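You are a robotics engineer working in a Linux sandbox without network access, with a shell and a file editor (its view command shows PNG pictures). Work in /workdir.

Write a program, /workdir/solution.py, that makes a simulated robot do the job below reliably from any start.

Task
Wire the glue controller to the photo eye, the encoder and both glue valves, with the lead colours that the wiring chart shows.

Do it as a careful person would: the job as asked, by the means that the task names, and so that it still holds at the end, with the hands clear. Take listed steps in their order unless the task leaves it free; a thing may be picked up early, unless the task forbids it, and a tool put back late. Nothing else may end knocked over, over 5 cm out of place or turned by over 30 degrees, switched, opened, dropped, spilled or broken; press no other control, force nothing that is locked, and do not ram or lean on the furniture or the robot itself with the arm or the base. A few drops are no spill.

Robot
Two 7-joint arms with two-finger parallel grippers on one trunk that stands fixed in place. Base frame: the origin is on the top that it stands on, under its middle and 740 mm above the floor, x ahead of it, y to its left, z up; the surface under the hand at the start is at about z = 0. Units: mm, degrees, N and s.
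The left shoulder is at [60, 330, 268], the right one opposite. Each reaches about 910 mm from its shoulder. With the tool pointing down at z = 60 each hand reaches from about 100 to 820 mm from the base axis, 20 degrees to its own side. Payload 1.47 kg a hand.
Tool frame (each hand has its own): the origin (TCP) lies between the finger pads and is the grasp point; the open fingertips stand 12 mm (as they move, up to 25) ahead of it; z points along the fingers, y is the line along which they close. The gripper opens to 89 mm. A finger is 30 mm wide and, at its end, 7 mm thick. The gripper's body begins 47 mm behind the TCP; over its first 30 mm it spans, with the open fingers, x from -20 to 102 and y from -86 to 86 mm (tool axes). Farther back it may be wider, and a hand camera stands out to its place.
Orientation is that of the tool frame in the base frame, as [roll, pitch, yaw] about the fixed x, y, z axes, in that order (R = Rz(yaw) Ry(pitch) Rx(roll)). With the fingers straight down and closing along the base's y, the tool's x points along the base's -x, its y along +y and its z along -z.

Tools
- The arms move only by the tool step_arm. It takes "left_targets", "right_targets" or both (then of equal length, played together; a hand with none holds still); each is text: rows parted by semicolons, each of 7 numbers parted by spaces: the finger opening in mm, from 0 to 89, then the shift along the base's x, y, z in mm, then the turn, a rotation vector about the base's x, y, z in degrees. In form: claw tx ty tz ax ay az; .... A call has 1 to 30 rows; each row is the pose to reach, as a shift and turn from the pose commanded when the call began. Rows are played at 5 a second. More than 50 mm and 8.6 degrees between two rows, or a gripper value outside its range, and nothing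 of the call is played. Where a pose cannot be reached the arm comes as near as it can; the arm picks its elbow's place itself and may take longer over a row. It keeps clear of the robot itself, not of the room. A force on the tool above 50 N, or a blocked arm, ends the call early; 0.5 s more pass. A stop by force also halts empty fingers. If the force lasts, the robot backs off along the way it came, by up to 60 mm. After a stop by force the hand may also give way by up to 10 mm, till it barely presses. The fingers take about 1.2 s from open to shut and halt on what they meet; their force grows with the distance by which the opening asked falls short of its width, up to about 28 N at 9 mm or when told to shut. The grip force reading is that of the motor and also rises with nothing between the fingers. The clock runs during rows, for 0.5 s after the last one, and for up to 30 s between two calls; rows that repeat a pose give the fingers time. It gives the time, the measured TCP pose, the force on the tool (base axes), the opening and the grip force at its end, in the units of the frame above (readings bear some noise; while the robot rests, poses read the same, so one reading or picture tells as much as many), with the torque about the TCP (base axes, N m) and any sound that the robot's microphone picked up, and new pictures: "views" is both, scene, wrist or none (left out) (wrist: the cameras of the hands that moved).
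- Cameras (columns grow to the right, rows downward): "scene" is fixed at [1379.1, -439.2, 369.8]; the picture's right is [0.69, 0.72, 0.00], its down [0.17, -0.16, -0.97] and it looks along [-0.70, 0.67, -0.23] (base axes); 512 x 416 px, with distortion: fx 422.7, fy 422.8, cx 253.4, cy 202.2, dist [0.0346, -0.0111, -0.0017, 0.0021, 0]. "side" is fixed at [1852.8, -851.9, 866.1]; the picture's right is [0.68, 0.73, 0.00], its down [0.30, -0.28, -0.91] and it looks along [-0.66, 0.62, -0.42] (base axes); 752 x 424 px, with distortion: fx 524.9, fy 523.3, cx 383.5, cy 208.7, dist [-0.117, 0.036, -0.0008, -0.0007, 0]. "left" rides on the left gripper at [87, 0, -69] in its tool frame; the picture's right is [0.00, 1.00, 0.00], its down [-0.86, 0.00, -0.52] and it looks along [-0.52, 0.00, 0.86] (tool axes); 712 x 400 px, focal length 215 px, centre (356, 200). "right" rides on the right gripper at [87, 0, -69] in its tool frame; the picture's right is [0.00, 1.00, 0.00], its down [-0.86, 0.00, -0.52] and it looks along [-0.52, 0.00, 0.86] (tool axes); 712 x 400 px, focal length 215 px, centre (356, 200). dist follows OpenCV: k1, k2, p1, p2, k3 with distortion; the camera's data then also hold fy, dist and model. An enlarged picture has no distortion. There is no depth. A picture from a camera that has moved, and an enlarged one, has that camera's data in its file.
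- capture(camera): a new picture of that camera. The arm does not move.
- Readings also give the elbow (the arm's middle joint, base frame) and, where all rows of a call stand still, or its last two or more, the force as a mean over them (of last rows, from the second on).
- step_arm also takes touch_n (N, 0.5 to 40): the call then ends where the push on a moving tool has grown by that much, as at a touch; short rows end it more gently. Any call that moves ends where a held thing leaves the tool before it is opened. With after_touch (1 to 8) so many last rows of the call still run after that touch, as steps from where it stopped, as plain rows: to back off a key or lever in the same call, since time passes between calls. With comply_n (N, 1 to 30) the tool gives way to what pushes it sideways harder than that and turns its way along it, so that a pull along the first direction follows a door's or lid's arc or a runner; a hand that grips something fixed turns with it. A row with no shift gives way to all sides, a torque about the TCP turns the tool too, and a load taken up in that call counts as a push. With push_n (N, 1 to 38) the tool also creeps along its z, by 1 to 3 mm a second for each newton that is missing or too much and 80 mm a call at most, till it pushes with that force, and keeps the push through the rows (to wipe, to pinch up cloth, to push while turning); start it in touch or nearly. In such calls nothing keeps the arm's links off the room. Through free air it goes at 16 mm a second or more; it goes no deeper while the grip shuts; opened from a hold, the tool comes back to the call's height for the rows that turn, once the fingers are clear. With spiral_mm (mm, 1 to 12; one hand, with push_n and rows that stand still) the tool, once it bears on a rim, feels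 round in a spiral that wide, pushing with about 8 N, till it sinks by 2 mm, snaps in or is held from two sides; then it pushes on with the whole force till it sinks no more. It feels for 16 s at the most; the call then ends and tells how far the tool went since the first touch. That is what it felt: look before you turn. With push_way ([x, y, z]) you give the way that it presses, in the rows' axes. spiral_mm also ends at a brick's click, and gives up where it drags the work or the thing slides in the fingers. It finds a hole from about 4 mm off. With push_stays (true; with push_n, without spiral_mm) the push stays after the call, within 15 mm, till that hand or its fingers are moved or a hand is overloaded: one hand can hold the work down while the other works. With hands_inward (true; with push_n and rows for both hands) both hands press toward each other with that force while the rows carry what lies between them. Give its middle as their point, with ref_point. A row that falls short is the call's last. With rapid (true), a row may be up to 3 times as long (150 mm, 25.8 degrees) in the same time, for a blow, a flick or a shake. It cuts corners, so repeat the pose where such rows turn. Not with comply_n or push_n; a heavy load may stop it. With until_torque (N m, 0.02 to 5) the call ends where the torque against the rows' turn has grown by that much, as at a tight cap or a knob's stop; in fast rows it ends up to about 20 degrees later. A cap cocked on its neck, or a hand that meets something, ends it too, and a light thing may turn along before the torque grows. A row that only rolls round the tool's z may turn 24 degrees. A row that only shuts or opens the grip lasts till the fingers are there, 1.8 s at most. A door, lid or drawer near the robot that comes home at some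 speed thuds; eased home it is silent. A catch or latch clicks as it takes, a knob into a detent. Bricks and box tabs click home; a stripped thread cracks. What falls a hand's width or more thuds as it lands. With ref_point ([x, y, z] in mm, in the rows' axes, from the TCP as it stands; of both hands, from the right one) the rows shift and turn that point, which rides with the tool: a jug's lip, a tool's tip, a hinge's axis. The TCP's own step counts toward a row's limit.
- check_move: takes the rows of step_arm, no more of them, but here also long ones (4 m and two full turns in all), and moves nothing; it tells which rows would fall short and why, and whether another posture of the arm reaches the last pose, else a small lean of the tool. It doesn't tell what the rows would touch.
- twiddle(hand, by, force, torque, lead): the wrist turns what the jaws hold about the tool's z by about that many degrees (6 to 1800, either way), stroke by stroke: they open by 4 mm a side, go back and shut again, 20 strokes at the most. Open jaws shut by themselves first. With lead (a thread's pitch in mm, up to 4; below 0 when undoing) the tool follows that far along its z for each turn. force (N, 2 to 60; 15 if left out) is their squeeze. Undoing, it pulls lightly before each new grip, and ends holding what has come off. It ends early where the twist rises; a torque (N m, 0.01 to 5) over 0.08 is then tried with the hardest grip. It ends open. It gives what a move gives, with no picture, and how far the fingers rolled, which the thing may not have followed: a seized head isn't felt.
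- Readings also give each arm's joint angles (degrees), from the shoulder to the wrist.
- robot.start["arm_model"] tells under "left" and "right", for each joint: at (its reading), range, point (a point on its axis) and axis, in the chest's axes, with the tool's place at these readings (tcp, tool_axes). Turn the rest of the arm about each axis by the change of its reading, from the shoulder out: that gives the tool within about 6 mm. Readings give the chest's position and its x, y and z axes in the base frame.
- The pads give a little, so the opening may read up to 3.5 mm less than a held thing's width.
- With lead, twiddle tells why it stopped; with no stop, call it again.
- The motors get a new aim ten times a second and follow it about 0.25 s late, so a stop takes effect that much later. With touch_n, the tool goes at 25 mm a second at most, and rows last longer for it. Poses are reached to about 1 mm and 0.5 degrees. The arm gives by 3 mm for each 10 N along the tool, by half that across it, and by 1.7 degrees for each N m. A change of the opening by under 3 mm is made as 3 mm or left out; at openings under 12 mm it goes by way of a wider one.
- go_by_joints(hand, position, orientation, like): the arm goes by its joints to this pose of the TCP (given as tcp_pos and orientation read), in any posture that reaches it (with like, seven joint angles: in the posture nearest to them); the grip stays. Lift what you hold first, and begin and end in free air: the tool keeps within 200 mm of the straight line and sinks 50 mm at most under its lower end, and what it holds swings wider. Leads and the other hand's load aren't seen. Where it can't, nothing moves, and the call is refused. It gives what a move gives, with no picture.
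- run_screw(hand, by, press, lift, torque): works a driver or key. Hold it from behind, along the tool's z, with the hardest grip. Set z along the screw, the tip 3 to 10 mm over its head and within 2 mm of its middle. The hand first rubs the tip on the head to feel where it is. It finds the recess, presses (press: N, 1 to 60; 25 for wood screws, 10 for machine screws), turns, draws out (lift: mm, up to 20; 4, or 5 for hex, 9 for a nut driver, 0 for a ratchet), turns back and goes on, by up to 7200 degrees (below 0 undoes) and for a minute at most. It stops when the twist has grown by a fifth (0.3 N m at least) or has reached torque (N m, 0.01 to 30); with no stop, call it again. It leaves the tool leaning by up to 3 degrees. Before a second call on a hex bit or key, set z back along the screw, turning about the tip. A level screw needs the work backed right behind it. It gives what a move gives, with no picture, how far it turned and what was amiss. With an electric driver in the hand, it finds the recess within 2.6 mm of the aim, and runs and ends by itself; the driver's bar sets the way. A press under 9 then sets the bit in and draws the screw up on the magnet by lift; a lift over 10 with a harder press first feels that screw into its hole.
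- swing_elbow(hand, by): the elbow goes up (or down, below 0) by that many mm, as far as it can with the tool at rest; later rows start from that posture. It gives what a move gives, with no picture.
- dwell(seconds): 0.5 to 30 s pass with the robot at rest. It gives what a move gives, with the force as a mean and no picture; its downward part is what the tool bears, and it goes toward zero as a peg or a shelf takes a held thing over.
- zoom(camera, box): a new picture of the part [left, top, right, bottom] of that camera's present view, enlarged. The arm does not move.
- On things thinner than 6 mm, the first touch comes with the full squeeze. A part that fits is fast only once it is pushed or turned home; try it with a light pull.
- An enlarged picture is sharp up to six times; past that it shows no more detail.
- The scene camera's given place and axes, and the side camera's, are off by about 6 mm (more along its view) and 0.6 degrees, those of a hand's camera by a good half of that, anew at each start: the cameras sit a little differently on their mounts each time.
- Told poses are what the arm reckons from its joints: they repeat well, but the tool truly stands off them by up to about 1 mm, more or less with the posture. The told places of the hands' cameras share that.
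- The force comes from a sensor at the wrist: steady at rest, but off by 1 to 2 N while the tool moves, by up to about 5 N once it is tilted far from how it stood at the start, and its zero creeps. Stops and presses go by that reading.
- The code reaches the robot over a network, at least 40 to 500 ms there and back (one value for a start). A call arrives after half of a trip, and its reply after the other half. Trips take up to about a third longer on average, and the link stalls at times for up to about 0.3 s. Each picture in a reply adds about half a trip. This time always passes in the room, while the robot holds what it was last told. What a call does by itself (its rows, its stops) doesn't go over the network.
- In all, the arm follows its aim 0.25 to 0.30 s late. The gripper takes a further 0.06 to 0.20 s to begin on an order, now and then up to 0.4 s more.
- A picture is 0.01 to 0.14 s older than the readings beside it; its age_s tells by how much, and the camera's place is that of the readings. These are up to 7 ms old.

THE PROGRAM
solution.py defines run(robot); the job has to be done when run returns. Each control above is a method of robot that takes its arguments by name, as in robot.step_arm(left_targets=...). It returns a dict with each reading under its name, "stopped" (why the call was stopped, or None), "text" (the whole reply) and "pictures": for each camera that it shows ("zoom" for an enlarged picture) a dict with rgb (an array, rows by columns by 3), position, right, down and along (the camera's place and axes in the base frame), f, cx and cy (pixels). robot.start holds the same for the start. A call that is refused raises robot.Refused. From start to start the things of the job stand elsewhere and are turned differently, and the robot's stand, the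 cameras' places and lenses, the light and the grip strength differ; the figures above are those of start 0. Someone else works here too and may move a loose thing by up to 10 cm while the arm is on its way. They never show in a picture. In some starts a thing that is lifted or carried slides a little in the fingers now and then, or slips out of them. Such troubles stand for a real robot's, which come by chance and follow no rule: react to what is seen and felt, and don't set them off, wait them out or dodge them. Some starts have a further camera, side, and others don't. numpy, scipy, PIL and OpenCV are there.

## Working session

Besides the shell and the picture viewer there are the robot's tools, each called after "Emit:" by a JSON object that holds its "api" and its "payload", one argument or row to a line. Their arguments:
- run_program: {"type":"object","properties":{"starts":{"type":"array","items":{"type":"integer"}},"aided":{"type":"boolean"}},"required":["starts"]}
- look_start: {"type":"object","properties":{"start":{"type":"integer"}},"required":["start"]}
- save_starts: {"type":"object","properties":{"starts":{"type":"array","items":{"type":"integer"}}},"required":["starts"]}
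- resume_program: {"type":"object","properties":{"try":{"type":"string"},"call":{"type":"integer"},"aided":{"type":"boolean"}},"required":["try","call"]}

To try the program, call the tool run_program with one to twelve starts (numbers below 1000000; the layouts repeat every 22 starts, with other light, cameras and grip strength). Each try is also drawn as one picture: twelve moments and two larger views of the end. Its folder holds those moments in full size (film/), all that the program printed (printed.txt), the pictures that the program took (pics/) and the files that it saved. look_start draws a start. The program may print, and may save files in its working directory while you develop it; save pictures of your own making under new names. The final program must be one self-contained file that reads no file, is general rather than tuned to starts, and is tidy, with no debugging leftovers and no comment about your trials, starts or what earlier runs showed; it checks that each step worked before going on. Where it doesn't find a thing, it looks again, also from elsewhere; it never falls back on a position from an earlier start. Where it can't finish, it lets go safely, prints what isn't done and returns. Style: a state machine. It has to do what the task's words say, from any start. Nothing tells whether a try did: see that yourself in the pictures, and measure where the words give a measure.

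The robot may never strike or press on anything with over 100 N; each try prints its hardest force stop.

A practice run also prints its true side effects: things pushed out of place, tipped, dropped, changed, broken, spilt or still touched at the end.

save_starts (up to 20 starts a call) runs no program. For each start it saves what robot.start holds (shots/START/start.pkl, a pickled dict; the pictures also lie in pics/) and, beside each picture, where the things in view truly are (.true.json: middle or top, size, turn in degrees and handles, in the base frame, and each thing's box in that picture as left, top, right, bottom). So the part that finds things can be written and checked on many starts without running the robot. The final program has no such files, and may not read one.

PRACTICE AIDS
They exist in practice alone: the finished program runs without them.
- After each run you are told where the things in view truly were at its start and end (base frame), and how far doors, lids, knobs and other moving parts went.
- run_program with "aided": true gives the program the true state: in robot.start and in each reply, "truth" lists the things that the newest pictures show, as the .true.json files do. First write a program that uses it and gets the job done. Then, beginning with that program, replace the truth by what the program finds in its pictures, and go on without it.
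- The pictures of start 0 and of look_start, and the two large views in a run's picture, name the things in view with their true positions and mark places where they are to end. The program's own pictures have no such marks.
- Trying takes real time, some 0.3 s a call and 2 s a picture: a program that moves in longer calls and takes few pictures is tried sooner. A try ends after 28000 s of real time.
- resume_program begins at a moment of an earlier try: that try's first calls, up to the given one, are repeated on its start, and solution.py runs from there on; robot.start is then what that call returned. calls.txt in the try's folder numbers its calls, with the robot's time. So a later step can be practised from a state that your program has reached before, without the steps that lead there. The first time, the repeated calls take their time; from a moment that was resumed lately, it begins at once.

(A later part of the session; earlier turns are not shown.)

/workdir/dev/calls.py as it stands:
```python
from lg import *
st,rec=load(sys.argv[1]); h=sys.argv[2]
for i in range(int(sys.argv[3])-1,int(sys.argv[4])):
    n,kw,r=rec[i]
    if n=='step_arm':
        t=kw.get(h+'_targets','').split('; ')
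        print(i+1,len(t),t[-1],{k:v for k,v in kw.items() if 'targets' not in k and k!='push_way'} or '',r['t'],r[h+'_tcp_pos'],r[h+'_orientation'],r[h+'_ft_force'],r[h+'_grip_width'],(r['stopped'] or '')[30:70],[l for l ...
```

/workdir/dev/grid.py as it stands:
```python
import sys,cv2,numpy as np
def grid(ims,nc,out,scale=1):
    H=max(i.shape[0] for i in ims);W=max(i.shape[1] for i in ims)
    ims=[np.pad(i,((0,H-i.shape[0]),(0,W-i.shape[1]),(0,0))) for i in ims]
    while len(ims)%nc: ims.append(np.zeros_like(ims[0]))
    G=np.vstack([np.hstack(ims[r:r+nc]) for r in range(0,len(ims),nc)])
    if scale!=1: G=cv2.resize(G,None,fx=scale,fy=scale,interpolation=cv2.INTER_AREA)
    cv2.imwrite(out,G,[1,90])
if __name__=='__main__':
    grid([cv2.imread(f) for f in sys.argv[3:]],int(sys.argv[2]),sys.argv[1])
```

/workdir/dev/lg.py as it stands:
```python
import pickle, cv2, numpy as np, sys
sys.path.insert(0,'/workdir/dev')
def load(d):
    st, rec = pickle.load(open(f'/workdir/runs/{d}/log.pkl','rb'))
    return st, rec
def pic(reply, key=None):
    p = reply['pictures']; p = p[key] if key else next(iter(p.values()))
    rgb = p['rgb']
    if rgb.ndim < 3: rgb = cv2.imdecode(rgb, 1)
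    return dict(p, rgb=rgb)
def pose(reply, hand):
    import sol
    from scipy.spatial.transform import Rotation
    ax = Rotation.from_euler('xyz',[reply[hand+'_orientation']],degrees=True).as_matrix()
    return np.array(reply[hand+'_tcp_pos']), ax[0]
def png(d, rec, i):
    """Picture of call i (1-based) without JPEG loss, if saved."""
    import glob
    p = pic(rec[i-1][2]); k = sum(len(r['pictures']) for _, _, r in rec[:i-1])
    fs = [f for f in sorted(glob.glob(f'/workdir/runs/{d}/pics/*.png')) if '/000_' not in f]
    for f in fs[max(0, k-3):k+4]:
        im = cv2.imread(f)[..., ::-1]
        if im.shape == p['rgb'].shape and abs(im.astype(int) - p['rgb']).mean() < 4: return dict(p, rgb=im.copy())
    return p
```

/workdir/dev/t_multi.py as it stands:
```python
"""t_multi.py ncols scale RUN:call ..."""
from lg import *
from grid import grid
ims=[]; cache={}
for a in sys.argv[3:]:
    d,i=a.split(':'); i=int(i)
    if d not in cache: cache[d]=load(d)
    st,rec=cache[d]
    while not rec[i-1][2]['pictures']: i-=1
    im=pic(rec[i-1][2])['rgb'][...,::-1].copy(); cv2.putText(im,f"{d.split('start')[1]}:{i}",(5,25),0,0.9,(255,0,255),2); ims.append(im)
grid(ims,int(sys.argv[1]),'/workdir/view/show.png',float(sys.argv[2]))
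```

View /workdir/view/show.png

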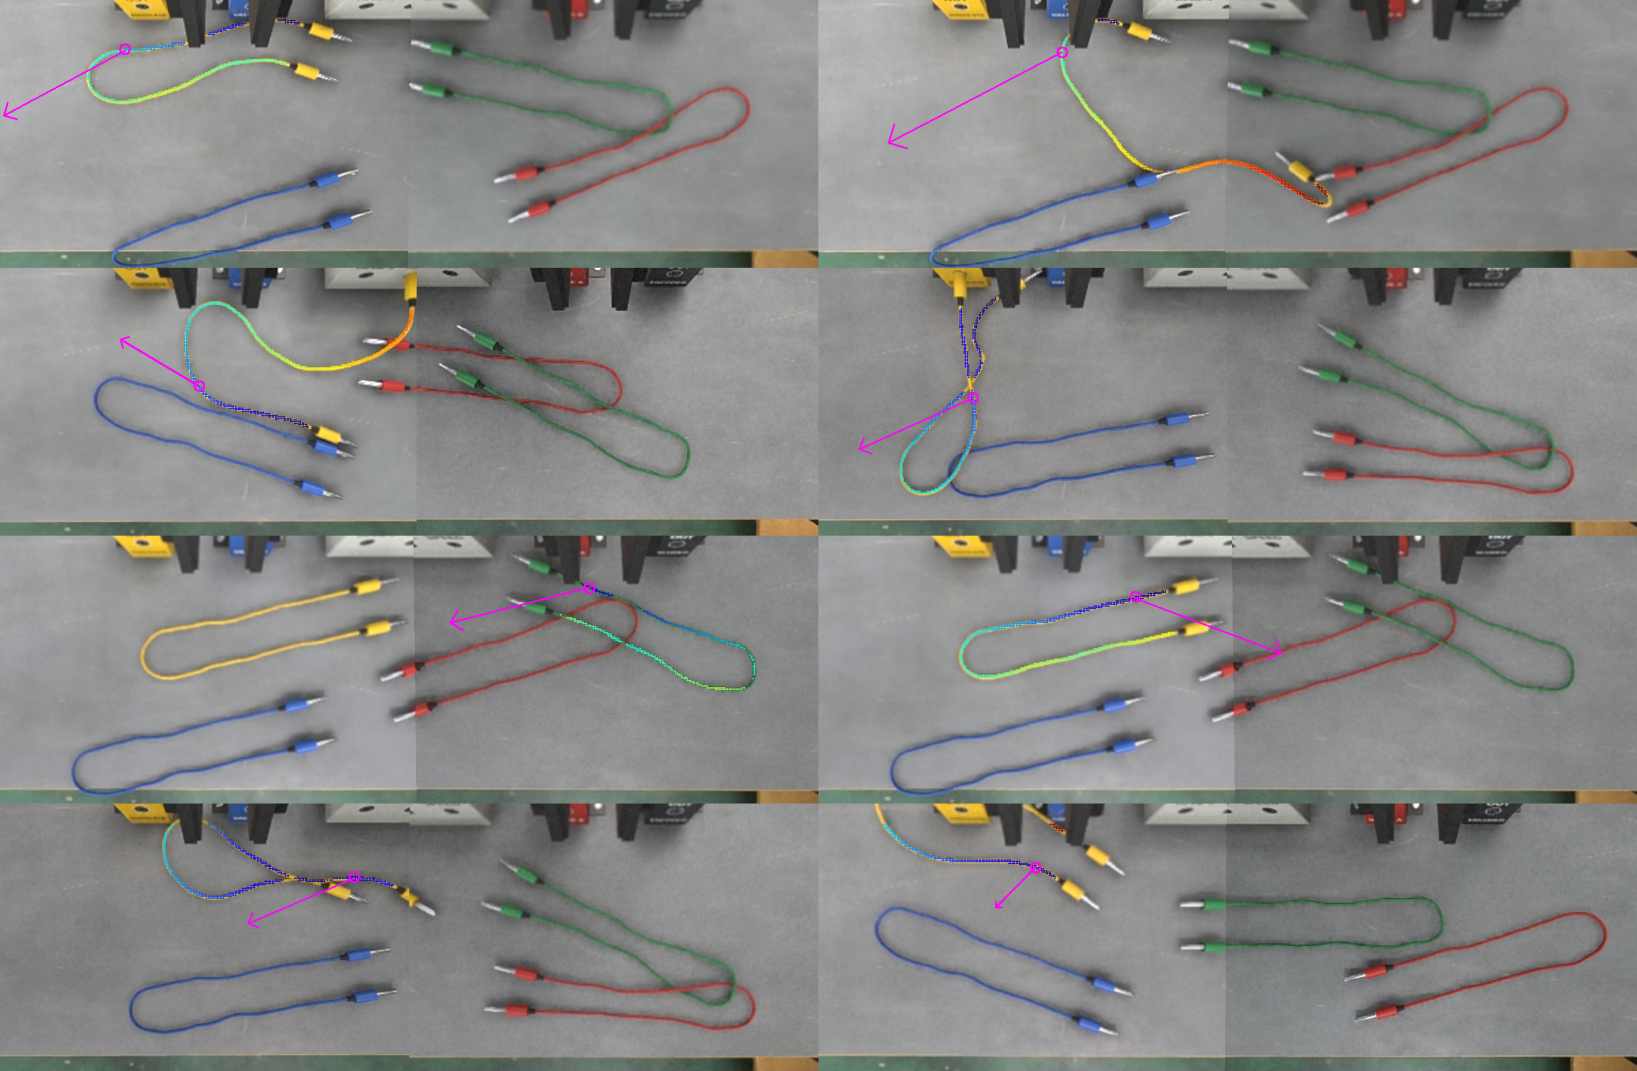

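Emit:
{"api": "run_program", "payload": {
  "starts": [28,29,44,45,47,49,50,51,53,54,58,61]
}}

```text
start 28: the program ran to its end; ended at 522 s after 269 calls; force stops 0; side effects: none; picture: runs/024_start28/film.png
truly, at the start (base frame, mm): yellow lead middle [620.0, -147.0, 3.0]; yellow plug middle [586.0, 39.0, 7.0], turned -144.0 degrees; yellow plug middle [639.0, 21.0, 7.0], turned -21.0 degrees; green lead middle [670.0, 366.0, 4.0]; green plug middle [604.0, 191.0, 7.0], turned 169.0 degrees; green plug middle [659.0, 181.0, 7.0], turned 169.0 degrees; red lead middle [732.0, 481.0, 3.0]; red plug middle [773.0, 301.0, 7.0], turned 0.0 degrees; red plug middle [822.0, 318.0, 7.0], turned -155.0 degrees; blue lead middle [858.0, -120.0, -1.0]; blue plug middle [778.0, 47.0, 7.0], turned 17.0 degrees; blue plug middle [833.0, 65.0, 7.0], turned 17.0 degrees; wiring chart middle [311.0, -11.0, 133.0], turned 88.0 degrees
truly, at the end (base frame, mm): yellow lead middle [729.0, -16.0, 17.0]; yellow plug middle [569.0, -195.0, 45.0], turned -89.0 degrees; yellow plug middle [569.0, 123.0, 45.0], turned -90.0 degrees; green lead middle [708.0, 363.0, 15.0]; green plug middle [569.0, 231.0, 45.0], turned -92.0 degrees; green plug middle [569.0, 495.0, 45.0], turned 105.0 degrees; red lead middle [731.0, 243.0, 16.0]; red plug middle [569.0, 365.0, 45.0], turned 93.0 degrees; red plug middle [569.0, 69.0, 45.0], turned -91.0 degrees; blue lead middle [738.0, 31.0, 17.0]; blue plug middle [569.0, -65.0, 45.0], turned -89.0 degrees; blue plug middle [569.0, 177.0, 45.0], turned -90.0 degrees
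All four leads are plugged in.

start 29: the program ran to its end; ended at 399 s after 234 calls; force stops 0; side effects: none; picture: runs/024_start29/film.png
truly, at the start (base frame, mm): yellow lead middle [641.0, -207.0, 3.0]; yellow plug middle [638.0, -17.0, 7.0], turned -160.0 degrees; yellow plug middle [688.0, -43.0, 7.0], turned -29.0 degrees; green lead middle [744.0, 400.0, 4.0]; green plug middle [634.0, 249.0, 7.0], turned -20.0 degrees; green plug middle [685.0, 225.0, 7.0], turned 54.0 degrees; red lead middle [689.0, 299.0, 3.0]; red plug middle [639.0, 119.0, 7.0], turned 176.0 degrees; red plug middle [695.0, 113.0, 7.0], turned 176.0 degrees; blue lead middle [750.0, -140.0, 3.0]; blue plug middle [781.0, 43.0, 7.0], turned -20.0 degrees; blue plug middle [834.0, 26.0, 7.0], turned -69.0 degrees; wiring chart middle [293.0, -25.0, 133.0], turned 89.0 degrees
truly, at the end (base frame, mm): yellow lead middle [621.0, -90.0, 15.0]; yellow plug middle [569.0, 123.0, 45.0], turned 87.0 degrees; yellow plug middle [569.0, -195.0, 45.0], turned -48.0 degrees; green lead middle [719.0, 363.0, 18.0]; green plug middle [569.0, 231.0, 45.0], turned -93.0 degrees; green plug middle [569.0, 495.0, 45.0], turned 91.0 degrees; red lead middle [667.0, 258.0, 18.0]; red plug middle [569.0, 69.0, 45.0], turned -92.0 degrees; red plug middle [569.0, 365.0, 45.0], turned 91.0 degrees; blue lead middle [636.0, -15.0, 22.0]; blue plug middle [569.0, 177.0, 45.0], turned 89.0 degrees; blue plug middle [569.0, -65.0, 45.0], turned 91.0 degrees
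All four leads are plugged in.

start 44: the program ran to its end; ended at 481 s after 212 calls; force stops 0; side effects: none; picture: runs/024_start44/film.png
truly, at the start (base frame, mm): yellow lead middle [675.0, -183.0, 3.0]; yellow plug middle [637.0, 0.0, 7.0], turned -145.0 degrees; yellow plug middle [694.0, 3.0, 7.0], turned 1.0 degrees; green lead middle [677.0, 362.0, 3.0]; green plug middle [672.0, 175.0, 7.0], turned -36.0 degrees; green plug middle [728.0, 182.0, 7.0], turned -168.0 degrees; red lead middle [777.0, 458.0, 3.0]; red plug middle [750.0, 273.0, 7.0], turned -177.0 degrees; red plug middle [806.0, 274.0, 7.0], turned -175.0 degrees; blue lead middle [802.0, -94.0, 3.0]; blue plug middle [757.0, 86.0, 7.0], turned 3.0 degrees; blue plug middle [813.0, 92.0, 7.0], turned -47.0 degrees; wiring chart middle [322.0, 21.0, 133.0], turned 101.0 degrees
truly, at the end (base frame, mm): yellow lead middle [728.0, -43.0, 17.0]; yellow plug middle [569.0, -195.0, 45.0], turned -88.0 degrees; yellow plug middle [569.0, 123.0, 45.0], turned -89.0 degrees; green lead middle [673.0, 405.0, 17.0]; green plug middle [569.0, 231.0, 45.0], turned 92.0 degrees; green plug middle [569.0, 495.0, 45.0], turned 91.0 degrees; red lead middle [733.0, 222.0, 16.0]; red plug middle [569.0, 365.0, 45.0], turned -92.0 degrees; red plug middle [569.0, 69.0, 45.0], turned 92.0 degrees; blue lead middle [703.0, 23.0, 18.0]; blue plug middle [569.0, 177.0, 45.0], turned 89.0 degrees; blue plug middle [569.0, -65.0, 45.0], turned 89.0 degrees
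All four leads are plugged in.

start 45: the program ran to its end; ended at 515 s after 292 calls; force stops 0; side effects: none; picture: runs/024_start45/film.png
truly, at the start (base frame, mm): yellow lead middle [738.0, -140.0, 3.0]; yellow plug middle [667.0, 32.0, 7.0], turned -134.0 degrees; yellow plug middle [722.0, 45.0, 7.0], turned 12.0 degrees; green lead middle [749.0, 439.0, 3.0]; green plug middle [630.0, 295.0, 7.0], turned -34.0 degrees; green plug middle [678.0, 266.0, 7.0], turned 158.0 degrees; red lead middle [609.0, 295.0, 31.0]; red plug middle [648.0, 118.0, 7.0], turned -149.0 degrees; red plug middle [696.0, 146.0, 7.0], turned -149.0 degrees; blue lead middle [824.0, -15.0, 3.0]; blue plug middle [751.0, 156.0, 7.0], turned 12.0 degrees; blue plug middle [805.0, 170.0, 7.0], turned -37.0 degrees; wiring chart middle [288.0, 101.0, 133.0], turned 90.0 degrees
truly, at the end (base frame, mm): yellow lead middle [728.0, -23.0, 17.0]; yellow plug middle [569.0, -195.0, 45.0], turned -88.0 degrees; yellow plug middle [569.0, 123.0, 45.0], turned -89.0 degrees; green lead middle [619.0, 439.0, 30.0]; green plug middle [569.0, 231.0, 45.0], turned -90.0 degrees; green plug middle [572.0, 495.0, 45.0], turned -94.0 degrees; red lead middle [683.0, 279.0, 14.0]; red plug middle [569.0, 365.0, 45.0], turned -90.0 degrees; red plug middle [569.0, 69.0, 45.0], turned -90.0 degrees; blue lead middle [710.0, 22.0, 19.0]; blue plug middle [569.0, 177.0, 45.0], turned 89.0 degrees; blue plug middle [569.0, -65.0, 45.0], turned 90.0 degrees
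Setback: a move was stopped: stopped in row 10 (left hand): the force on the tool changed by as much as was asked; the commanded pose now lies on the row's line, as far along as the tool got
Setback: the fingers came down on something
All four leads are plugged in.

start 47: the program ran to its end; ended at 453 s after 240 calls; force stops 0; side effects: none; picture: runs/024_start47/film.png
truly, at the start (base frame, mm): yellow lead middle [753.0, 0.0, 4.0]; yellow plug middle [636.0, 142.0, 7.0], turned -151.0 degrees; yellow plug middle [682.0, 174.0, 7.0], turned 29.0 degrees; green lead middle [597.0, 467.0, 43.0]; green plug middle [604.0, 305.0, 7.0], turned 11.0 degrees; green plug middle [659.0, 320.0, 7.0], turned -165.0 degrees; red lead middle [688.0, 564.0, 3.0]; red plug middle [755.0, 390.0, 7.0], turned -148.0 degrees; red plug middle [803.0, 418.0, 7.0], turned -145.0 degrees; blue lead middle [775.0, 23.0, 4.0]; blue plug middle [789.0, 203.0, 7.0], turned -7.0 degrees; blue plug middle [843.0, 201.0, 7.0], turned -18.0 degrees; wiring chart middle [312.0, -5.0, 133.0], turned 91.0 degrees
truly, at the end (base frame, mm): yellow lead middle [694.0, 7.0, 16.0]; yellow plug middle [569.0, 173.0, 45.0], turned -83.0 degrees; yellow plug middle [569.0, -145.0, 45.0], turned 90.0 degrees; green lead middle [724.0, 446.0, 20.0]; green plug middle [569.0, 545.0, 45.0], turned -90.0 degrees; green plug middle [569.0, 281.0, 45.0], turned -90.0 degrees; red lead middle [735.0, 269.0, 16.0]; red plug middle [569.0, 415.0, 45.0], turned 93.0 degrees; red plug middle [569.0, 119.0, 45.0], turned 91.0 degrees; blue lead middle [689.0, 62.0, 19.0]; blue plug middle [569.0, 227.0, 45.0], turned 89.0 degrees; blue plug middle [569.0, -15.0, 45.0],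 turned -90.0 degrees
Setback: the fingers came down on something
All four leads are plugged in.

start 49: the program ran to its end; ended at 434 s after 240 calls; force stops 0; side effects: none; picture: runs/024_start49/film.png
truly, at the start (base frame, mm): yellow lead middle [690.0, -199.0, 4.0]; yellow plug middle [612.0, -32.0, 7.0], turned 10.0 degrees; yellow plug middle [664.0, -14.0, 7.0], turned -179.0 degrees; green lead middle [661.0, 421.0, 3.0]; green plug middle [649.0, 232.0, 7.0], turned -46.0 degrees; green plug middle [701.0, 252.0, 7.0], turned -156.0 degrees; red lead middle [776.0, 505.0, 3.0]; red plug middle [758.0, 320.0, 7.0], turned -175.0 degrees; red plug middle [814.0, 323.0, 7.0], turned -172.0 degrees; blue lead middle [702.0, -126.0, 4.0]; blue plug middle [750.0, 53.0, 7.0], turned -24.0 degrees; blue plug middle [798.0, 33.0, 7.0], turned -21.0 degrees
truly, at the end (base frame, mm): yellow lead middle [696.0, -30.0, 16.0]; yellow plug middle [569.0, -195.0, 45.0], turned -89.0 degrees; yellow plug middle [569.0, 123.0, 45.0], turned 83.0 degrees; green lead middle [706.0, 376.0, 16.0]; green plug middle [569.0, 231.0, 45.0], turned 92.0 degrees; green plug middle [569.0, 495.0, 45.0], turned 92.0 degrees; red lead middle [735.0, 216.0, 16.0]; red plug middle [569.0, 365.0, 45.0], turned 92.0 degrees; red plug middle [569.0, 69.0, 45.0], turned 90.0 degrees; blue lead middle [723.0, 29.0, 19.0]; blue plug middle [569.0, -65.0, 45.0], turned 89.0 degrees; blue plug middle [569.0, 177.0, 45.0], turned 92.0 degrees
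All four leads are plugged in.

start 50: the program ran to its end; ended at 614 s after 285 calls; force stops 0; side effects: none; picture: runs/024_start50/film.png
truly, at the start (base frame, mm): yellow lead middle [620.0, -147.0, 3.0]; yellow plug middle [586.0, 39.0, 7.0], turned -144.0 degrees; yellow plug middle [639.0, 21.0, 7.0], turned -21.0 degrees; green lead middle [670.0, 366.0, 4.0]; green plug middle [604.0, 191.0, 7.0], turned 169.0 degrees; green plug middle [659.0, 181.0, 7.0], turned 169.0 degrees; red lead middle [732.0, 481.0, 3.0]; red plug middle [773.0, 301.0, 7.0], turned 0.0 degrees; red plug middle [822.0, 318.0, 7.0], turned -155.0 degrees; blue lead middle [858.0, -120.0, -1.0]; blue plug middle [778.0, 47.0, 7.0], turned 17.0 degrees; blue plug middle [833.0, 65.0, 7.0], turned 17.0 degrees; wiring chart middle [311.0, -11.0, 133.0], turned 88.0 degrees
truly, at the end (base frame, mm): yellow lead middle [731.0, -22.0, 17.0]; yellow plug middle [569.0, -195.0, 45.0], turned -87.0 degrees; yellow plug middle [569.0, 123.0, 45.0], turned -89.0 degrees; green lead middle [650.0, 421.0, 20.0]; green plug middle [569.0, 495.0, 45.0], turned 90.0 degrees; green plug middle [569.0, 231.0, 45.0], turned -94.0 degrees; red lead middle [734.0, 224.0, 15.0]; red plug middle [569.0, 365.0, 45.0], turned 92.0 degrees; red plug middle [569.0, 69.0, 45.0], turned 93.0 degrees; blue lead middle [741.0, 45.0, 17.0]; blue plug middle [569.0, -65.0, 45.0], turned 89.0 degrees; blue plug middle [569.0, 177.0, 45.0], turned 91.0 degrees
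All four leads are plugged in.

start 51: the program ran to its end; ended at 462 s after 218 calls; force stops 0; side effects: none; picture: runs/024_start51/film.png
truly, at the start (base frame, mm): yellow lead middle [641.0, -207.0, 3.0]; yellow plug middle [638.0, -17.0, 7.0], turned -160.0 degrees; yellow plug middle [688.0, -43.0, 7.0], turned -29.0 degrees; green lead middle [744.0, 400.0, 4.0]; green plug middle [634.0, 249.0, 7.0], turned -20.0 degrees; green plug middle [685.0, 225.0, 7.0], turned 54.0 degrees; red lead middle [689.0, 299.0, 3.0]; red plug middle [639.0, 119.0, 7.0], turned 176.0 degrees; red plug middle [695.0, 113.0, 7.0], turned 176.0 degrees; blue lead middle [750.0, -140.0, 3.0]; blue plug middle [781.0, 43.0, 7.0], turned -20.0 degrees; blue plug middle [834.0, 26.0, 7.0], turned -69.0 degrees; wiring chart middle [293.0, -25.0, 133.0], turned 89.0 degrees
truly, at the end (base frame, mm): yellow lead middle [624.0, -88.0, 14.0]; yellow plug middle [569.0, 123.0, 45.0], turned 89.0 degrees; yellow plug middle [569.0, -195.0, 45.0], turned 90.0 degrees; green lead middle [718.0, 362.0, 17.0]; green plug middle [569.0, 231.0, 45.0], turned -94.0 degrees; green plug middle [569.0, 495.0, 45.0], turned 91.0 degrees; red lead middle [669.0, 251.0, 19.0]; red plug middle [569.0, 69.0, 45.0], turned 94.0 degrees; red plug middle [569.0, 365.0, 45.0], turned -90.0 degrees; blue lead middle [638.0, -14.0, 20.0]; blue plug middle [569.0, 177.0, 45.0], turned 90.0 degrees; blue plug middle [569.0, -65.0, 45.0], turned 90.0 degrees
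All four leads are plugged in.

start 53: the program ran to its end; ended at 425 s after 240 calls; force stops 0; side effects: none; picture: runs/024_start53/film.png
truly, at the start (base frame, mm): yellow lead middle [656.0, -87.0, 3.0]; yellow plug middle [634.0, 102.0, 7.0], turned -158.0 degrees; yellow plug middle [687.0, 84.0, 7.0], turned -20.0 degrees; green lead middle [769.0, 462.0, 3.0]; green plug middle [657.0, 316.0, 7.0], turned 159.0 degrees; green plug middle [705.0, 286.0, 7.0], turned 157.0 degrees; red lead middle [742.0, 484.0, 4.0]; red plug middle [763.0, 299.0, 7.0], turned 36.0 degrees; red plug middle [818.0, 316.0, 7.0], turned -168.0 degrees; blue lead middle [770.0, -137.0, 3.0]; blue plug middle [738.0, 46.0, 7.0], turned -1.0 degrees; blue plug middle [794.0, 48.0, 7.0], turned -51.0 degrees; wiring chart middle [314.0, 140.0, 133.0], turned 101.0 degrees
truly, at the end (base frame, mm): yellow lead middle [655.0, -34.0, 17.0]; yellow plug middle [569.0, 173.0, 45.0], turned -88.0 degrees; yellow plug middle [569.0, -145.0, 45.0], turned 90.0 degrees; green lead middle [696.0, 377.0, 16.0]; green plug middle [569.0, 281.0, 45.0], turned 92.0 degrees; green plug middle [569.0, 545.0, 45.0], turned 100.0 degrees; red lead middle [721.0, 310.0, 18.0]; red plug middle [569.0, 415.0, 45.0], turned 91.0 degrees; red plug middle [569.0, 119.0, 45.0], turned -91.0 degrees; blue lead middle [741.0, 101.0, 16.0]; blue plug middle [569.0, -15.0, 45.0], turned 87.0 degrees; blue plug middle [569.0, 227.0, 45.0], turned -89.0 degrees
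Setback: the fingers came down on something
All four leads are plugged in.

start 54: the program ran to its end; ended at 450 s after 232 calls; force stops 0; side effects: none; picture: runs/024_start54/film.png
truly, at the start (base frame, mm): yellow lead middle [680.0, -163.0, 3.0]; yellow plug middle [613.0, 14.0, 7.0], turned -165.0 degrees; yellow plug middle [666.0, 18.0, 7.0], turned -176.0 degrees; green lead middle [648.0, 476.0, 3.0]; green plug middle [642.0, 287.0, 7.0], turned -53.0 degrees; green plug middle [692.0, 312.0, 7.0], turned -150.0 degrees; red lead middle [804.0, 402.0, 3.0]; red plug middle [753.0, 223.0, 7.0], turned 175.0 degrees; red plug middle [809.0, 216.0, 7.0], turned 178.0 degrees; blue lead middle [736.0, -181.0, 3.0]; blue plug middle [737.0, 5.0, 7.0], turned -4.0 degrees; blue plug middle [792.0, -3.0, 7.0], turned -10.0 degrees; wiring chart middle [336.0, -26.0, 133.0], turned 105.0 degrees
truly, at the end (base frame, mm): yellow lead middle [727.0, -35.0, 18.0]; yellow plug middle [569.0, -195.0, 45.0], turned -88.0 degrees; yellow plug middle [569.0, 123.0, 45.0], turned 87.0 degrees; green lead middle [702.0, 380.0, 16.0]; green plug middle [569.0, 231.0, 45.0], turned 92.0 degrees; green plug middle [569.0, 495.0, 45.0], turned -91.0 degrees; red lead middle [735.0, 219.0, 16.0]; red plug middle [569.0, 365.0, 45.0], turned 91.0 degrees; red plug middle [569.0, 69.0, 45.0], turned 91.0 degrees; blue lead middle [731.0, 11.0, 19.0]; blue plug middle [569.0, -65.0, 45.0], turned 88.0 degrees; blue plug middle [569.0, 177.0, 45.0], turned 89.0 degrees
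Setback: the fingers do not hold the lead as they should (0.0 mm)
All four leads are plugged in.

start 58: the program ran to its end; ended at 389 s after 221 calls; force stops 0; side effects: none; picture: runs/024_start58/film.png
truly, at the start (base frame, mm): yellow lead middle [671.0, -170.0, 3.0]; yellow plug middle [619.0, 13.0, 7.0], turned -172.0 degrees; yellow plug middle [675.0, 12.0, 7.0], turned -174.0 degrees; green lead middle [671.0, 473.0, 3.0]; green plug middle [658.0, 286.0, 7.0], turned 11.0 degrees; green plug middle [717.0, 294.0, 7.0], turned -171.0 degrees; red lead middle [705.0, 366.0, 4.0]; red plug middle [752.0, 187.0, 7.0], turned -157.0 degrees; red plug middle [804.0, 207.0, 7.0], turned 24.0 degrees; blue lead middle [712.0, -207.0, 5.0]; blue plug middle [745.0, -27.0, 7.0], turned 168.0 degrees; blue plug middle [802.0, -42.0, 7.0], turned 159.0 degrees; wiring chart middle [313.0, -5.0, 133.0], turned 99.0 degrees
truly, at the end (base frame, mm): yellow lead middle [727.0, -15.0, 18.0]; yellow plug middle [569.0, -195.0, 45.0], turned -88.0 degrees; yellow plug middle [569.0, 123.0, 45.0], turned -87.0 degrees; green lead middle [634.0, 419.0, 15.0]; green plug middle [569.0, 231.0, 45.0], turned -92.0 degrees; green plug middle [569.0, 495.0, 45.0], turned 91.0 degrees; red lead middle [644.0, 292.0, 26.0]; red plug middle [569.0, 69.0, 45.0], turned 92.0 degrees; red plug middle [569.0, 365.0, 45.0], turned 90.0 degrees; blue lead middle [738.0, 37.0, 18.0]; blue plug middle [569.0, -65.0, 45.0], turned 88.0 degrees; blue plug middle [569.0, 177.0, 45.0], turned -90.0 degrees
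All four leads are plugged in.

start 61: the program ran to its end; ended at 610 s after 348 calls; force stops 0; side effects: none; picture: runs/024_start61/film.png
truly, at the start (base frame, mm): yellow lead middle [729.0, -185.0, 3.0]; yellow plug middle [637.0, -23.0, 7.0], turned -127.0 degrees; yellow plug middle [690.0, -3.0, 7.0], turned 19.0 degrees; green lead middle [629.0, 362.0, 3.0]; green plug middle [648.0, 176.0, 7.0], turned 3.0 degrees; green plug middle [702.0, 191.0, 7.0], turned -158.0 degrees; red lead middle [727.0, 384.0, 3.0]; red plug middle [786.0, 207.0, 7.0], turned -151.0 degrees; red plug middle [835.0, 233.0, 7.0], turned -149.0 degrees; blue lead middle [834.0, -173.0, 3.0]; blue plug middle [771.0, 2.0, 7.0], turned 9.0 degrees; blue plug middle [826.0, 13.0, 7.0], turned -67.0 degrees; wiring chart middle [313.0, 1.0, 133.0], turned 89.0 degrees
truly, at the end (base frame, mm): yellow lead middle [729.0, -33.0, 16.0]; yellow plug middle [569.0, -195.0, 45.0], turned 87.0 degrees; yellow plug middle [569.0, 123.0, 45.0], turned -90.0 degrees; green lead middle [642.0, 427.0, 16.0]; green plug middle [569.0, 231.0, 45.0], turned -100.0 degrees; green plug middle [569.0, 495.0, 45.0], turned 92.0 degrees; red lead middle [643.0, 275.0, 26.0]; red plug middle [569.0, 69.0, 45.0], turned 92.0 degrees; red plug middle [569.0, 365.0, 45.0], turned 90.0 degrees; blue lead middle [734.0, 15.0, 18.0]; blue plug middle [569.0, -65.0, 45.0], turned 89.0 degrees; blue plug middle [569.0, 177.0, 45.0], turned -90.0 degrees
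Setback: the fingers came down on something
Setback: the fingers came down on something
Setback: the fingers came down on something
Setback: a pose is out of reach
All four leads are plugged in.
```

```bash
cd /workdir; grep -v -e 'in hand' -e ' socket \[' -e chart runs/024_start45/notes.txt | cut -c1-150 | sed -n 17,75p
```

```text
[59] loose 2 g(687,272,-121|1.7) g(638,300,-121|1.4) r(692,154,-61|1.8) r(643,126,-57|1.8) b(808,158,105|1.6) b(754,144,103|1.6)
[61] pick left green [634.6 304.5   7. ] -121 SPEED 0.0 (4, 0, False, 14.0) 4.4
[63] pick left green [634.3 304.3   7. ] -122 SPEED 0.0 (4, 0, False, 14.0) 4.6
[67]   down False 0.8 [-0.5  0.   4.6]
[68]   closed [ 0.9 -1.4  4.4] 14.0 [ 1.4 -1.4  1.8] 
[73]   felt 18.6 [ 3.  -0.9 -1.1]
[74]   pushed True -0.5 [30.5 -0.4 -1.7] 13.7 [-1.5 -0.3  0.  -0.   4.  -0.3]
[80] loose 2 g(687,260,-156|1.6) r(596,73,-92|1.8) r(636,69,-81|1.7) b(808,158,104|1.7) b(755,145,102|1.7)
[82] pick left green [685.  264.5   7. ] -155 ENCODER 0.0 (10, 0, False, 14.0) 1.6
[86]   down False 0.2 [ 0.  -0.2  1.1]
[87]   closed [-0.1 -0.3  0.6] 14.0 [ 0.  -0.2  0.3] DRAW
[92]   felt 21.6 [ 6.1  0.1 -1.6]
[94]   pushed False -4.4 [31.5  0.3  1.4] 13.7 [-1.6 -1.1  1.3 -0.4  4.3  0.4]
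[99] inspect ENCODER 4.800000000000104 0.15
[102]   on boot 5.6 [ 0.8 -0.5 -0.2]
[103]   press False [34.1 -0.5  1. ] 7.5 [-11.1  -1.6   3.1  -1.1   9.3   1.1]
[108] inspect ENCODER 4.800000000000104 0.14
[112] loose 2 r(594,84,-104|1.7) r(643,98,-88|1.6) b(808,158,105|1.6) b(754,144,103|1.6)
[114] tow left [646. 206.   2.] 82 159 [ 757.  378.   34. -120.    0.    0.]
[118]   down False 0.1 [-0.6 -0.2  1.9]
[119]   closed [ 0.3 -0.1  1.8] 3.2 [-0.1 -0.4 -0.2] 
[127] loose 2 r(598,83,-103|1.8) r(712,280,-117|1.6) b(808,158,104|1.7) b(754,144,105|1.7)
[129] tow left [620. 272.   2.] -90 167 [695. 355.  38.  70.  -9. -23.]
[133]   down False -0.6 [ 0.3  0.3 -0.2]
[134]   closed [ 0.3  0.2 -0.4] 2.9 [-0.4 -0.3 -0.2] 
[144] loose 2 r(711,278,-110|1.7) r(621,243,-97|1.7) b(808,158,104|1.7) b(754,145,103|1.6)
[146] pick left red [620.7 242.2   7. ] -99 VALVE A 0.0 (10, 0, False, 14.0) 4.9
[150]   down False -0.0 [0.3 0.  0.2]
[151]   closed [ 0.7  0.5 -0.1] 14.0 [-0.8 -0.4  0.5] DRAW
[153] PRINT Setback: a move was stopped: stopped in row 10 (left hand): the force on the tool changed by as much as was asked; the commanded pose now 
[163] loose 2 r(711,277,-109|1.7) r(633,257,-102|1.3) b(754,144,103|1.6) b(808,158,105|1.6)
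[165] pick left red [633.1 259.8   7. ] -103 VALVE A nan (17, -8, False, 6.4) 9.9
[169] PRINT Setback: the fingers came down on something
[173] loose 2 r(711,277,-108|1.7) r(636,261,-118|1.6) b(808,158,104|1.7) b(754,144,104|1.6)
[176] pick left red [636.1 261.2   7. ] -115 VALVE A 0.0 (4, -8, False, 14.0) 4.6
[180]   down False -0.2 [-0.9  0.2  2.7]
[181] STOPPED stopped in row 1 (left hand): the held thing left the tool; the commanded pose is now the measured one
[181]   closed [-0.2  0.6  1.6] 13.7 [0.1 1.  0.5] DRAW
[188]   felt 20.7 [ 5.4 -0.5 -1.8]
[189]   pushed True -0.9 [32.3  0.3 -4.8] 13.7 [-1.6 -0.8 -1.2  0.   4.1  0. ]
[196] loose 2 r(712,277,-96|1.8) b(808,158,104|1.7) b(754,144,105|1.6)
[198] pick left red [711.6 278.3   7. ] -99 GLUE 1 0.0 (4, -8, False, 14.0) 1.2
[204]   down False -0.1 [-0.2  0.1  0.4]
[205]   closed [-0.6  0.3  0.3] 14.0 [0.7 0.8 0.5] 
[210]   felt 21.1 [ 0.7 -0.3  0.2]
[211]   pushed True -0.8 [29.8 -2.2 -2.5] 14.0 [-1.7 -0.3  1.   0.6  4.6 -0.6]
[217] loose 2 b(808,158,105|1.6) b(754,144,105|1.6)
[219] pick left blue [753.7 144.8   7. ] 105 GLUE 2 0.0 (4, -4, False, 14.0) 0.8
[225]   down False 1.0 [-1.2  0.6  3. ]
[226]   closed [-1.8  0.3  3.4] 14.0 [ 0.1 -0.6 -0.2] 
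[231]   felt 20.8 [ 3.8 -2.2 -1.5]
[232]   pushed True -1.4 [29.4  0.4  0. ] 13.7 [-1.3 -0.4  0.2  0.3  3.8 -0.1]
[238] loose 2 b(810,163,127|1.7)
[240] pick left blue [810.6 166.4   7. ] 126 VALVE B nan (-17, 0, False, 14.0) 4.4
[248]   down False -0.1 [0.1 0.3 0.3]
[249]   closed [-0.1  0.  -0.1] 14.0 [-0.5 -0.3 -0.5] 
[254]   laid [742. 191.  28. -90.   0. -17.]
[257] loose 2 b(741,191,123|1.7)
[259] pick left blue [741.7 192.8   7. ] 122 VALVE B 12.0 (4, -4, False, 14.0) 1.1
```

```bash
cd /workdir; for s in 47 53 54 61; do echo == $s; grep -B3 -A0 Setback runs/024_start$s/notes.txt | cut -c1-130; done; grep -h '^\[[0-9]*\] inspect' runs/02[34]_start*/notes.txt | awk '{print $(NF-1)}' | xargs printf '%.1f\n' | sort -n | uniq -c | tr '\n' ' '
```

```text
== 47
[53]   pushed True 0.7 [16.5  1.7  2.5] 13.7 [-1.8 -0.8 -0.4  1.2  5.3 -0.6]
[59] loose 2 g(604,315,-75|1.8) g(659,330,-75|1.8) r(801,428,-59|1.8) r(752,400,-59|1.8) b(843,196,75|1.8) b(791,199,81|1.8)
[61] pick left green [600.7 315.9   7. ] -75 SPEED nan (4, -20, False, 14.0) 6.1
[66] PRINT Setback: the fingers came down on something
== 53
[17] bench (array([ 477.9, -400. ]), array([880., 792.]))
[17] loose 2 y(687,75,71|1.7) y(634,93,71|1.7) g(710,291,-118|1.8) g(662,322,-112|1.8) r(764,304,-78|1.9) r(820,321,-78|1.8) b(797
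[19] pick right yellow [630.8  91.8   7. ] 72 PHOTO EYE 0.0 (4, 0, False, 14.0) 0.4
[24] PRINT Setback: the fingers came down on something
== 54
[166] pick left blue [787.8 -14.5   7. ] 80 GLUE 2 nan (4, -20, False, 6.4) 10.9
[170]   down False 1.9 [-5.4  3.2  7.6]
[171]   closed [-8.8  4.6  5.5] 0.0 [-0.9  0.5  0.7] DRAW
[171] PRINT Setback: the fingers do not hold the lead as they should (0.0 mm)
== 61
[112]   pushed True -1.5 [28.1  0.4  0.6] 13.5 [-1.5 -0.   1.  -0.1  4.3 -0. ]
[128] loose 8 r(783,216,-63|1.8) r(833,241,-63|1.8) b(776,-8,100|1.7) b(832,5,112|1.2)
[130] pick left red [780.9 216.    7. ] -63 GLUE 1 0.0 (4, 0, False, 14.0) 0.4
[133] PRINT Setback: the fingers came down on something
--
[208] loose 8 b(775,-7,99|1.7) b(830,5,113|1.2)
[210] pick right blue [775.  -9.   7.] 99 VALVE B 0.0 (10, -12, False, 14.0) 2.1
[214] pick right blue [774.5  -8.    7. ] 99 VALVE B 0.0 (10, -12, False, 14.0) 2.1
[218] PRINT Setback: the fingers came down on something
--
[277]   laid [712.   5.  30. -90.   0. -33.]
[280] loose 2 b(714,-18,105|1.8)
[282] pick right blue [713.5 -19.    7. ] 107 GLUE 2 -32.0 (4, -4, False, 14.0) 1.7
[287] PRINT Setback: the fingers came down on something
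--
[294] pick right blue [713.5 -19.2   7. ] 107 GLUE 2 -32.0 (4, -12, False, 14.0) 2.5
[298]   down False -0.0 [-0.7 -2.   1.6]
[299]   closed [-0.1 -1.4  0.1] 13.5 [ 0.2 -0.4  0.2] 
[303] PRINT Setback: a pose is out of reach
      1 -0.4       7 0.0       2 0.4       5 0.8      16 1.2      39 1.6      42 2.0      48 2.4      26 2.8      15 3.2       6 3.6       2 4.0       2 4.4       3 4.8       1 10.4       1 11.6       3 13.6       2 14.0       2 14.4       3 14.8       1 15.2       1 16.0       1 16.8       1 18.0       1 20.0       1 21.2 printf: ‘None’: expected a numeric value
printf: ‘None’: expected a numeric value
printf: ‘None’: expected a numeric value
```

```bash
cd /workdir; python3 dev/t_multi.py 3 0.75 024_start45:80 024_start45:82 024_start45:90 024_start45:99 024_start45:108 024_start45:112; python3 dev/calls.py 024_start45 left 90 107 | cut -c1-200; grep inspect runs/024_start45/notes.txt
```

```text
91 1 0.00 -4.60 0.20 0.00 0.00 0.00 0.00  158.0 [635.3, 495.2, 65.9] [-179.9, 10.1, 0.3] [-0.2, -0.3, 0.1] 14.0  
92 6 0.00 -20.00 0.00 0.00 0.00 0.00 0.00 {'touch_n': 7} 159.8 [618.4, 494.3, 66.6] [-179.8, 9.4, 0.2] [6.1, 0.1, -1.6] 14.0  
93 9 0.00 0.00 0.00 0.00 0.00 0.00 0.00 {'push_n': 34, 'comply_n': 1} 162.2 [595.4, 494.1, 66.9] [-179.7, 6.2, -0.3] [27.8, 0.3, -1.0] 14.0  
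94 6 0.00 0.00 0.00 0.00 0.00 0.00 0.00 {'push_n': 34, 'comply_n': 1} 164.0 [591.0, 494.2, 66.7] [-179.6, 5.7, -0.4] [31.5, 0.3, 1.4] 13.7  
95 5 0.00 -6.00 0.00 0.00 -0.00 0.00 -0.00 {'touch_n': 1} 165.1 [589.0, 494.2, 66.5] [-179.6, 5.7, -0.3] [0.3, -0.5, -0.1] 13.7 the force on the tool changed by as much 
96 1 26.00 0.00 0.00 0.00 0.00 0.00 0.00  166.3 [589.1, 494.1, 66.4] [-179.6, 5.7, -0.3] [0.0, 0.0, -0.1] 25.6  
97 4 26.00 20.78 -0.21 74.86 -0.00 0.00 -0.00  167.7 [609.8, 493.5, 141.2] [-179.6, 5.7, -0.4] [-0.2, 0.0, 0.0] 25.6  
98 1 26.00 2.30 1.31 2.44 -0.40 -1.70 0.33  169.3 [612.8, 494.8, 143.8] [-180.0, 4.2, -0.1] [-0.3, 0.1, 0.0] 25.6  
100 2 26.00 7.22 0.00 -59.81 -0.00 0.00 -0.00  170.4 [620.3, 495.2, 84.2] [180.0, 4.1, -0.1] [-0.5, 0.0, 0.0] 25.6  
101 5 26.00 0.00 0.00 -22.00 0.00 0.00 0.00 {'touch_n': 8} 172.0 [619.8, 495.3, 61.6] [180.0, 4.1, -0.1] [-0.3, 0.2, 0.0] 25.6  
102 1 0.00 0.00 0.00 0.00 0.00 0.00 0.00  173.4 [620.1, 494.8, 61.8] [180.0, 4.1, -0.1] [0.3, -1.9, 0.2] 5.6  
103 11 0.00 0.00 0.00 0.00 0.00 0.00 0.00 {'push_n': 38, 'comply_n': 1} 176.1 [608.2, 493.7, 65.1] [-178.8, -5.3, -1.2] [34.1, -0.5, 1.0] 7.5  
104 5 0.00 -6.00 0.00 0.00 0.00 0.00 -0.00 {'touch_n': 1} 177.2 [608.3, 493.8, 65.2] [-178.8, -5.4, -1.2] [1.0, -0.4, -0.4] 7.5 the force on the tool changed by as much 
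105 1 26.00 0.00 0.00 0.00 0.00 0.00 0.00  178.4 [608.3, 493.7, 65.2] [-178.8, -5.4, -1.2] [-0.2, -0.2, 0.3] 26.4  
106 4 26.00 15.35 -0.53 74.87 -0.00 -0.00 0.00  179.8 [623.4, 493.0, 140.4] [-178.8, -5.5, -1.3] [-0.1, -0.1, -0.1] 26.4  
107 2 26.00 -11.57 2.03 3.74 -1.10 9.41 1.18  180.8 [611.5, 495.6, 143.3] [179.9, 4.2, 0.0] [-0.3, -0.2, 0.1] 26.4  
[99] inspect ENCODER 4.800000000000104 0.15
[108] inspect ENCODER 4.800000000000104 0.14
[277] inspect VALVE B 2.4000000000001123 0.29
[279] inspect PHOTO EYE 2.4000000000001123 0.05
[281] inspect GLUE 2 2.0000000000001137 0.13
[283] inspect GLUE 1 2.4000000000001123 0.29
[285] inspect VALVE A 2.4000000000001123 0.28
[287] inspect ENCODER 4.400000000000105 0.03
[289] inspect TRIGGER 2.0000000000001137 -0.02
[291] inspect SPEED 2.0000000000001137 0.43
```

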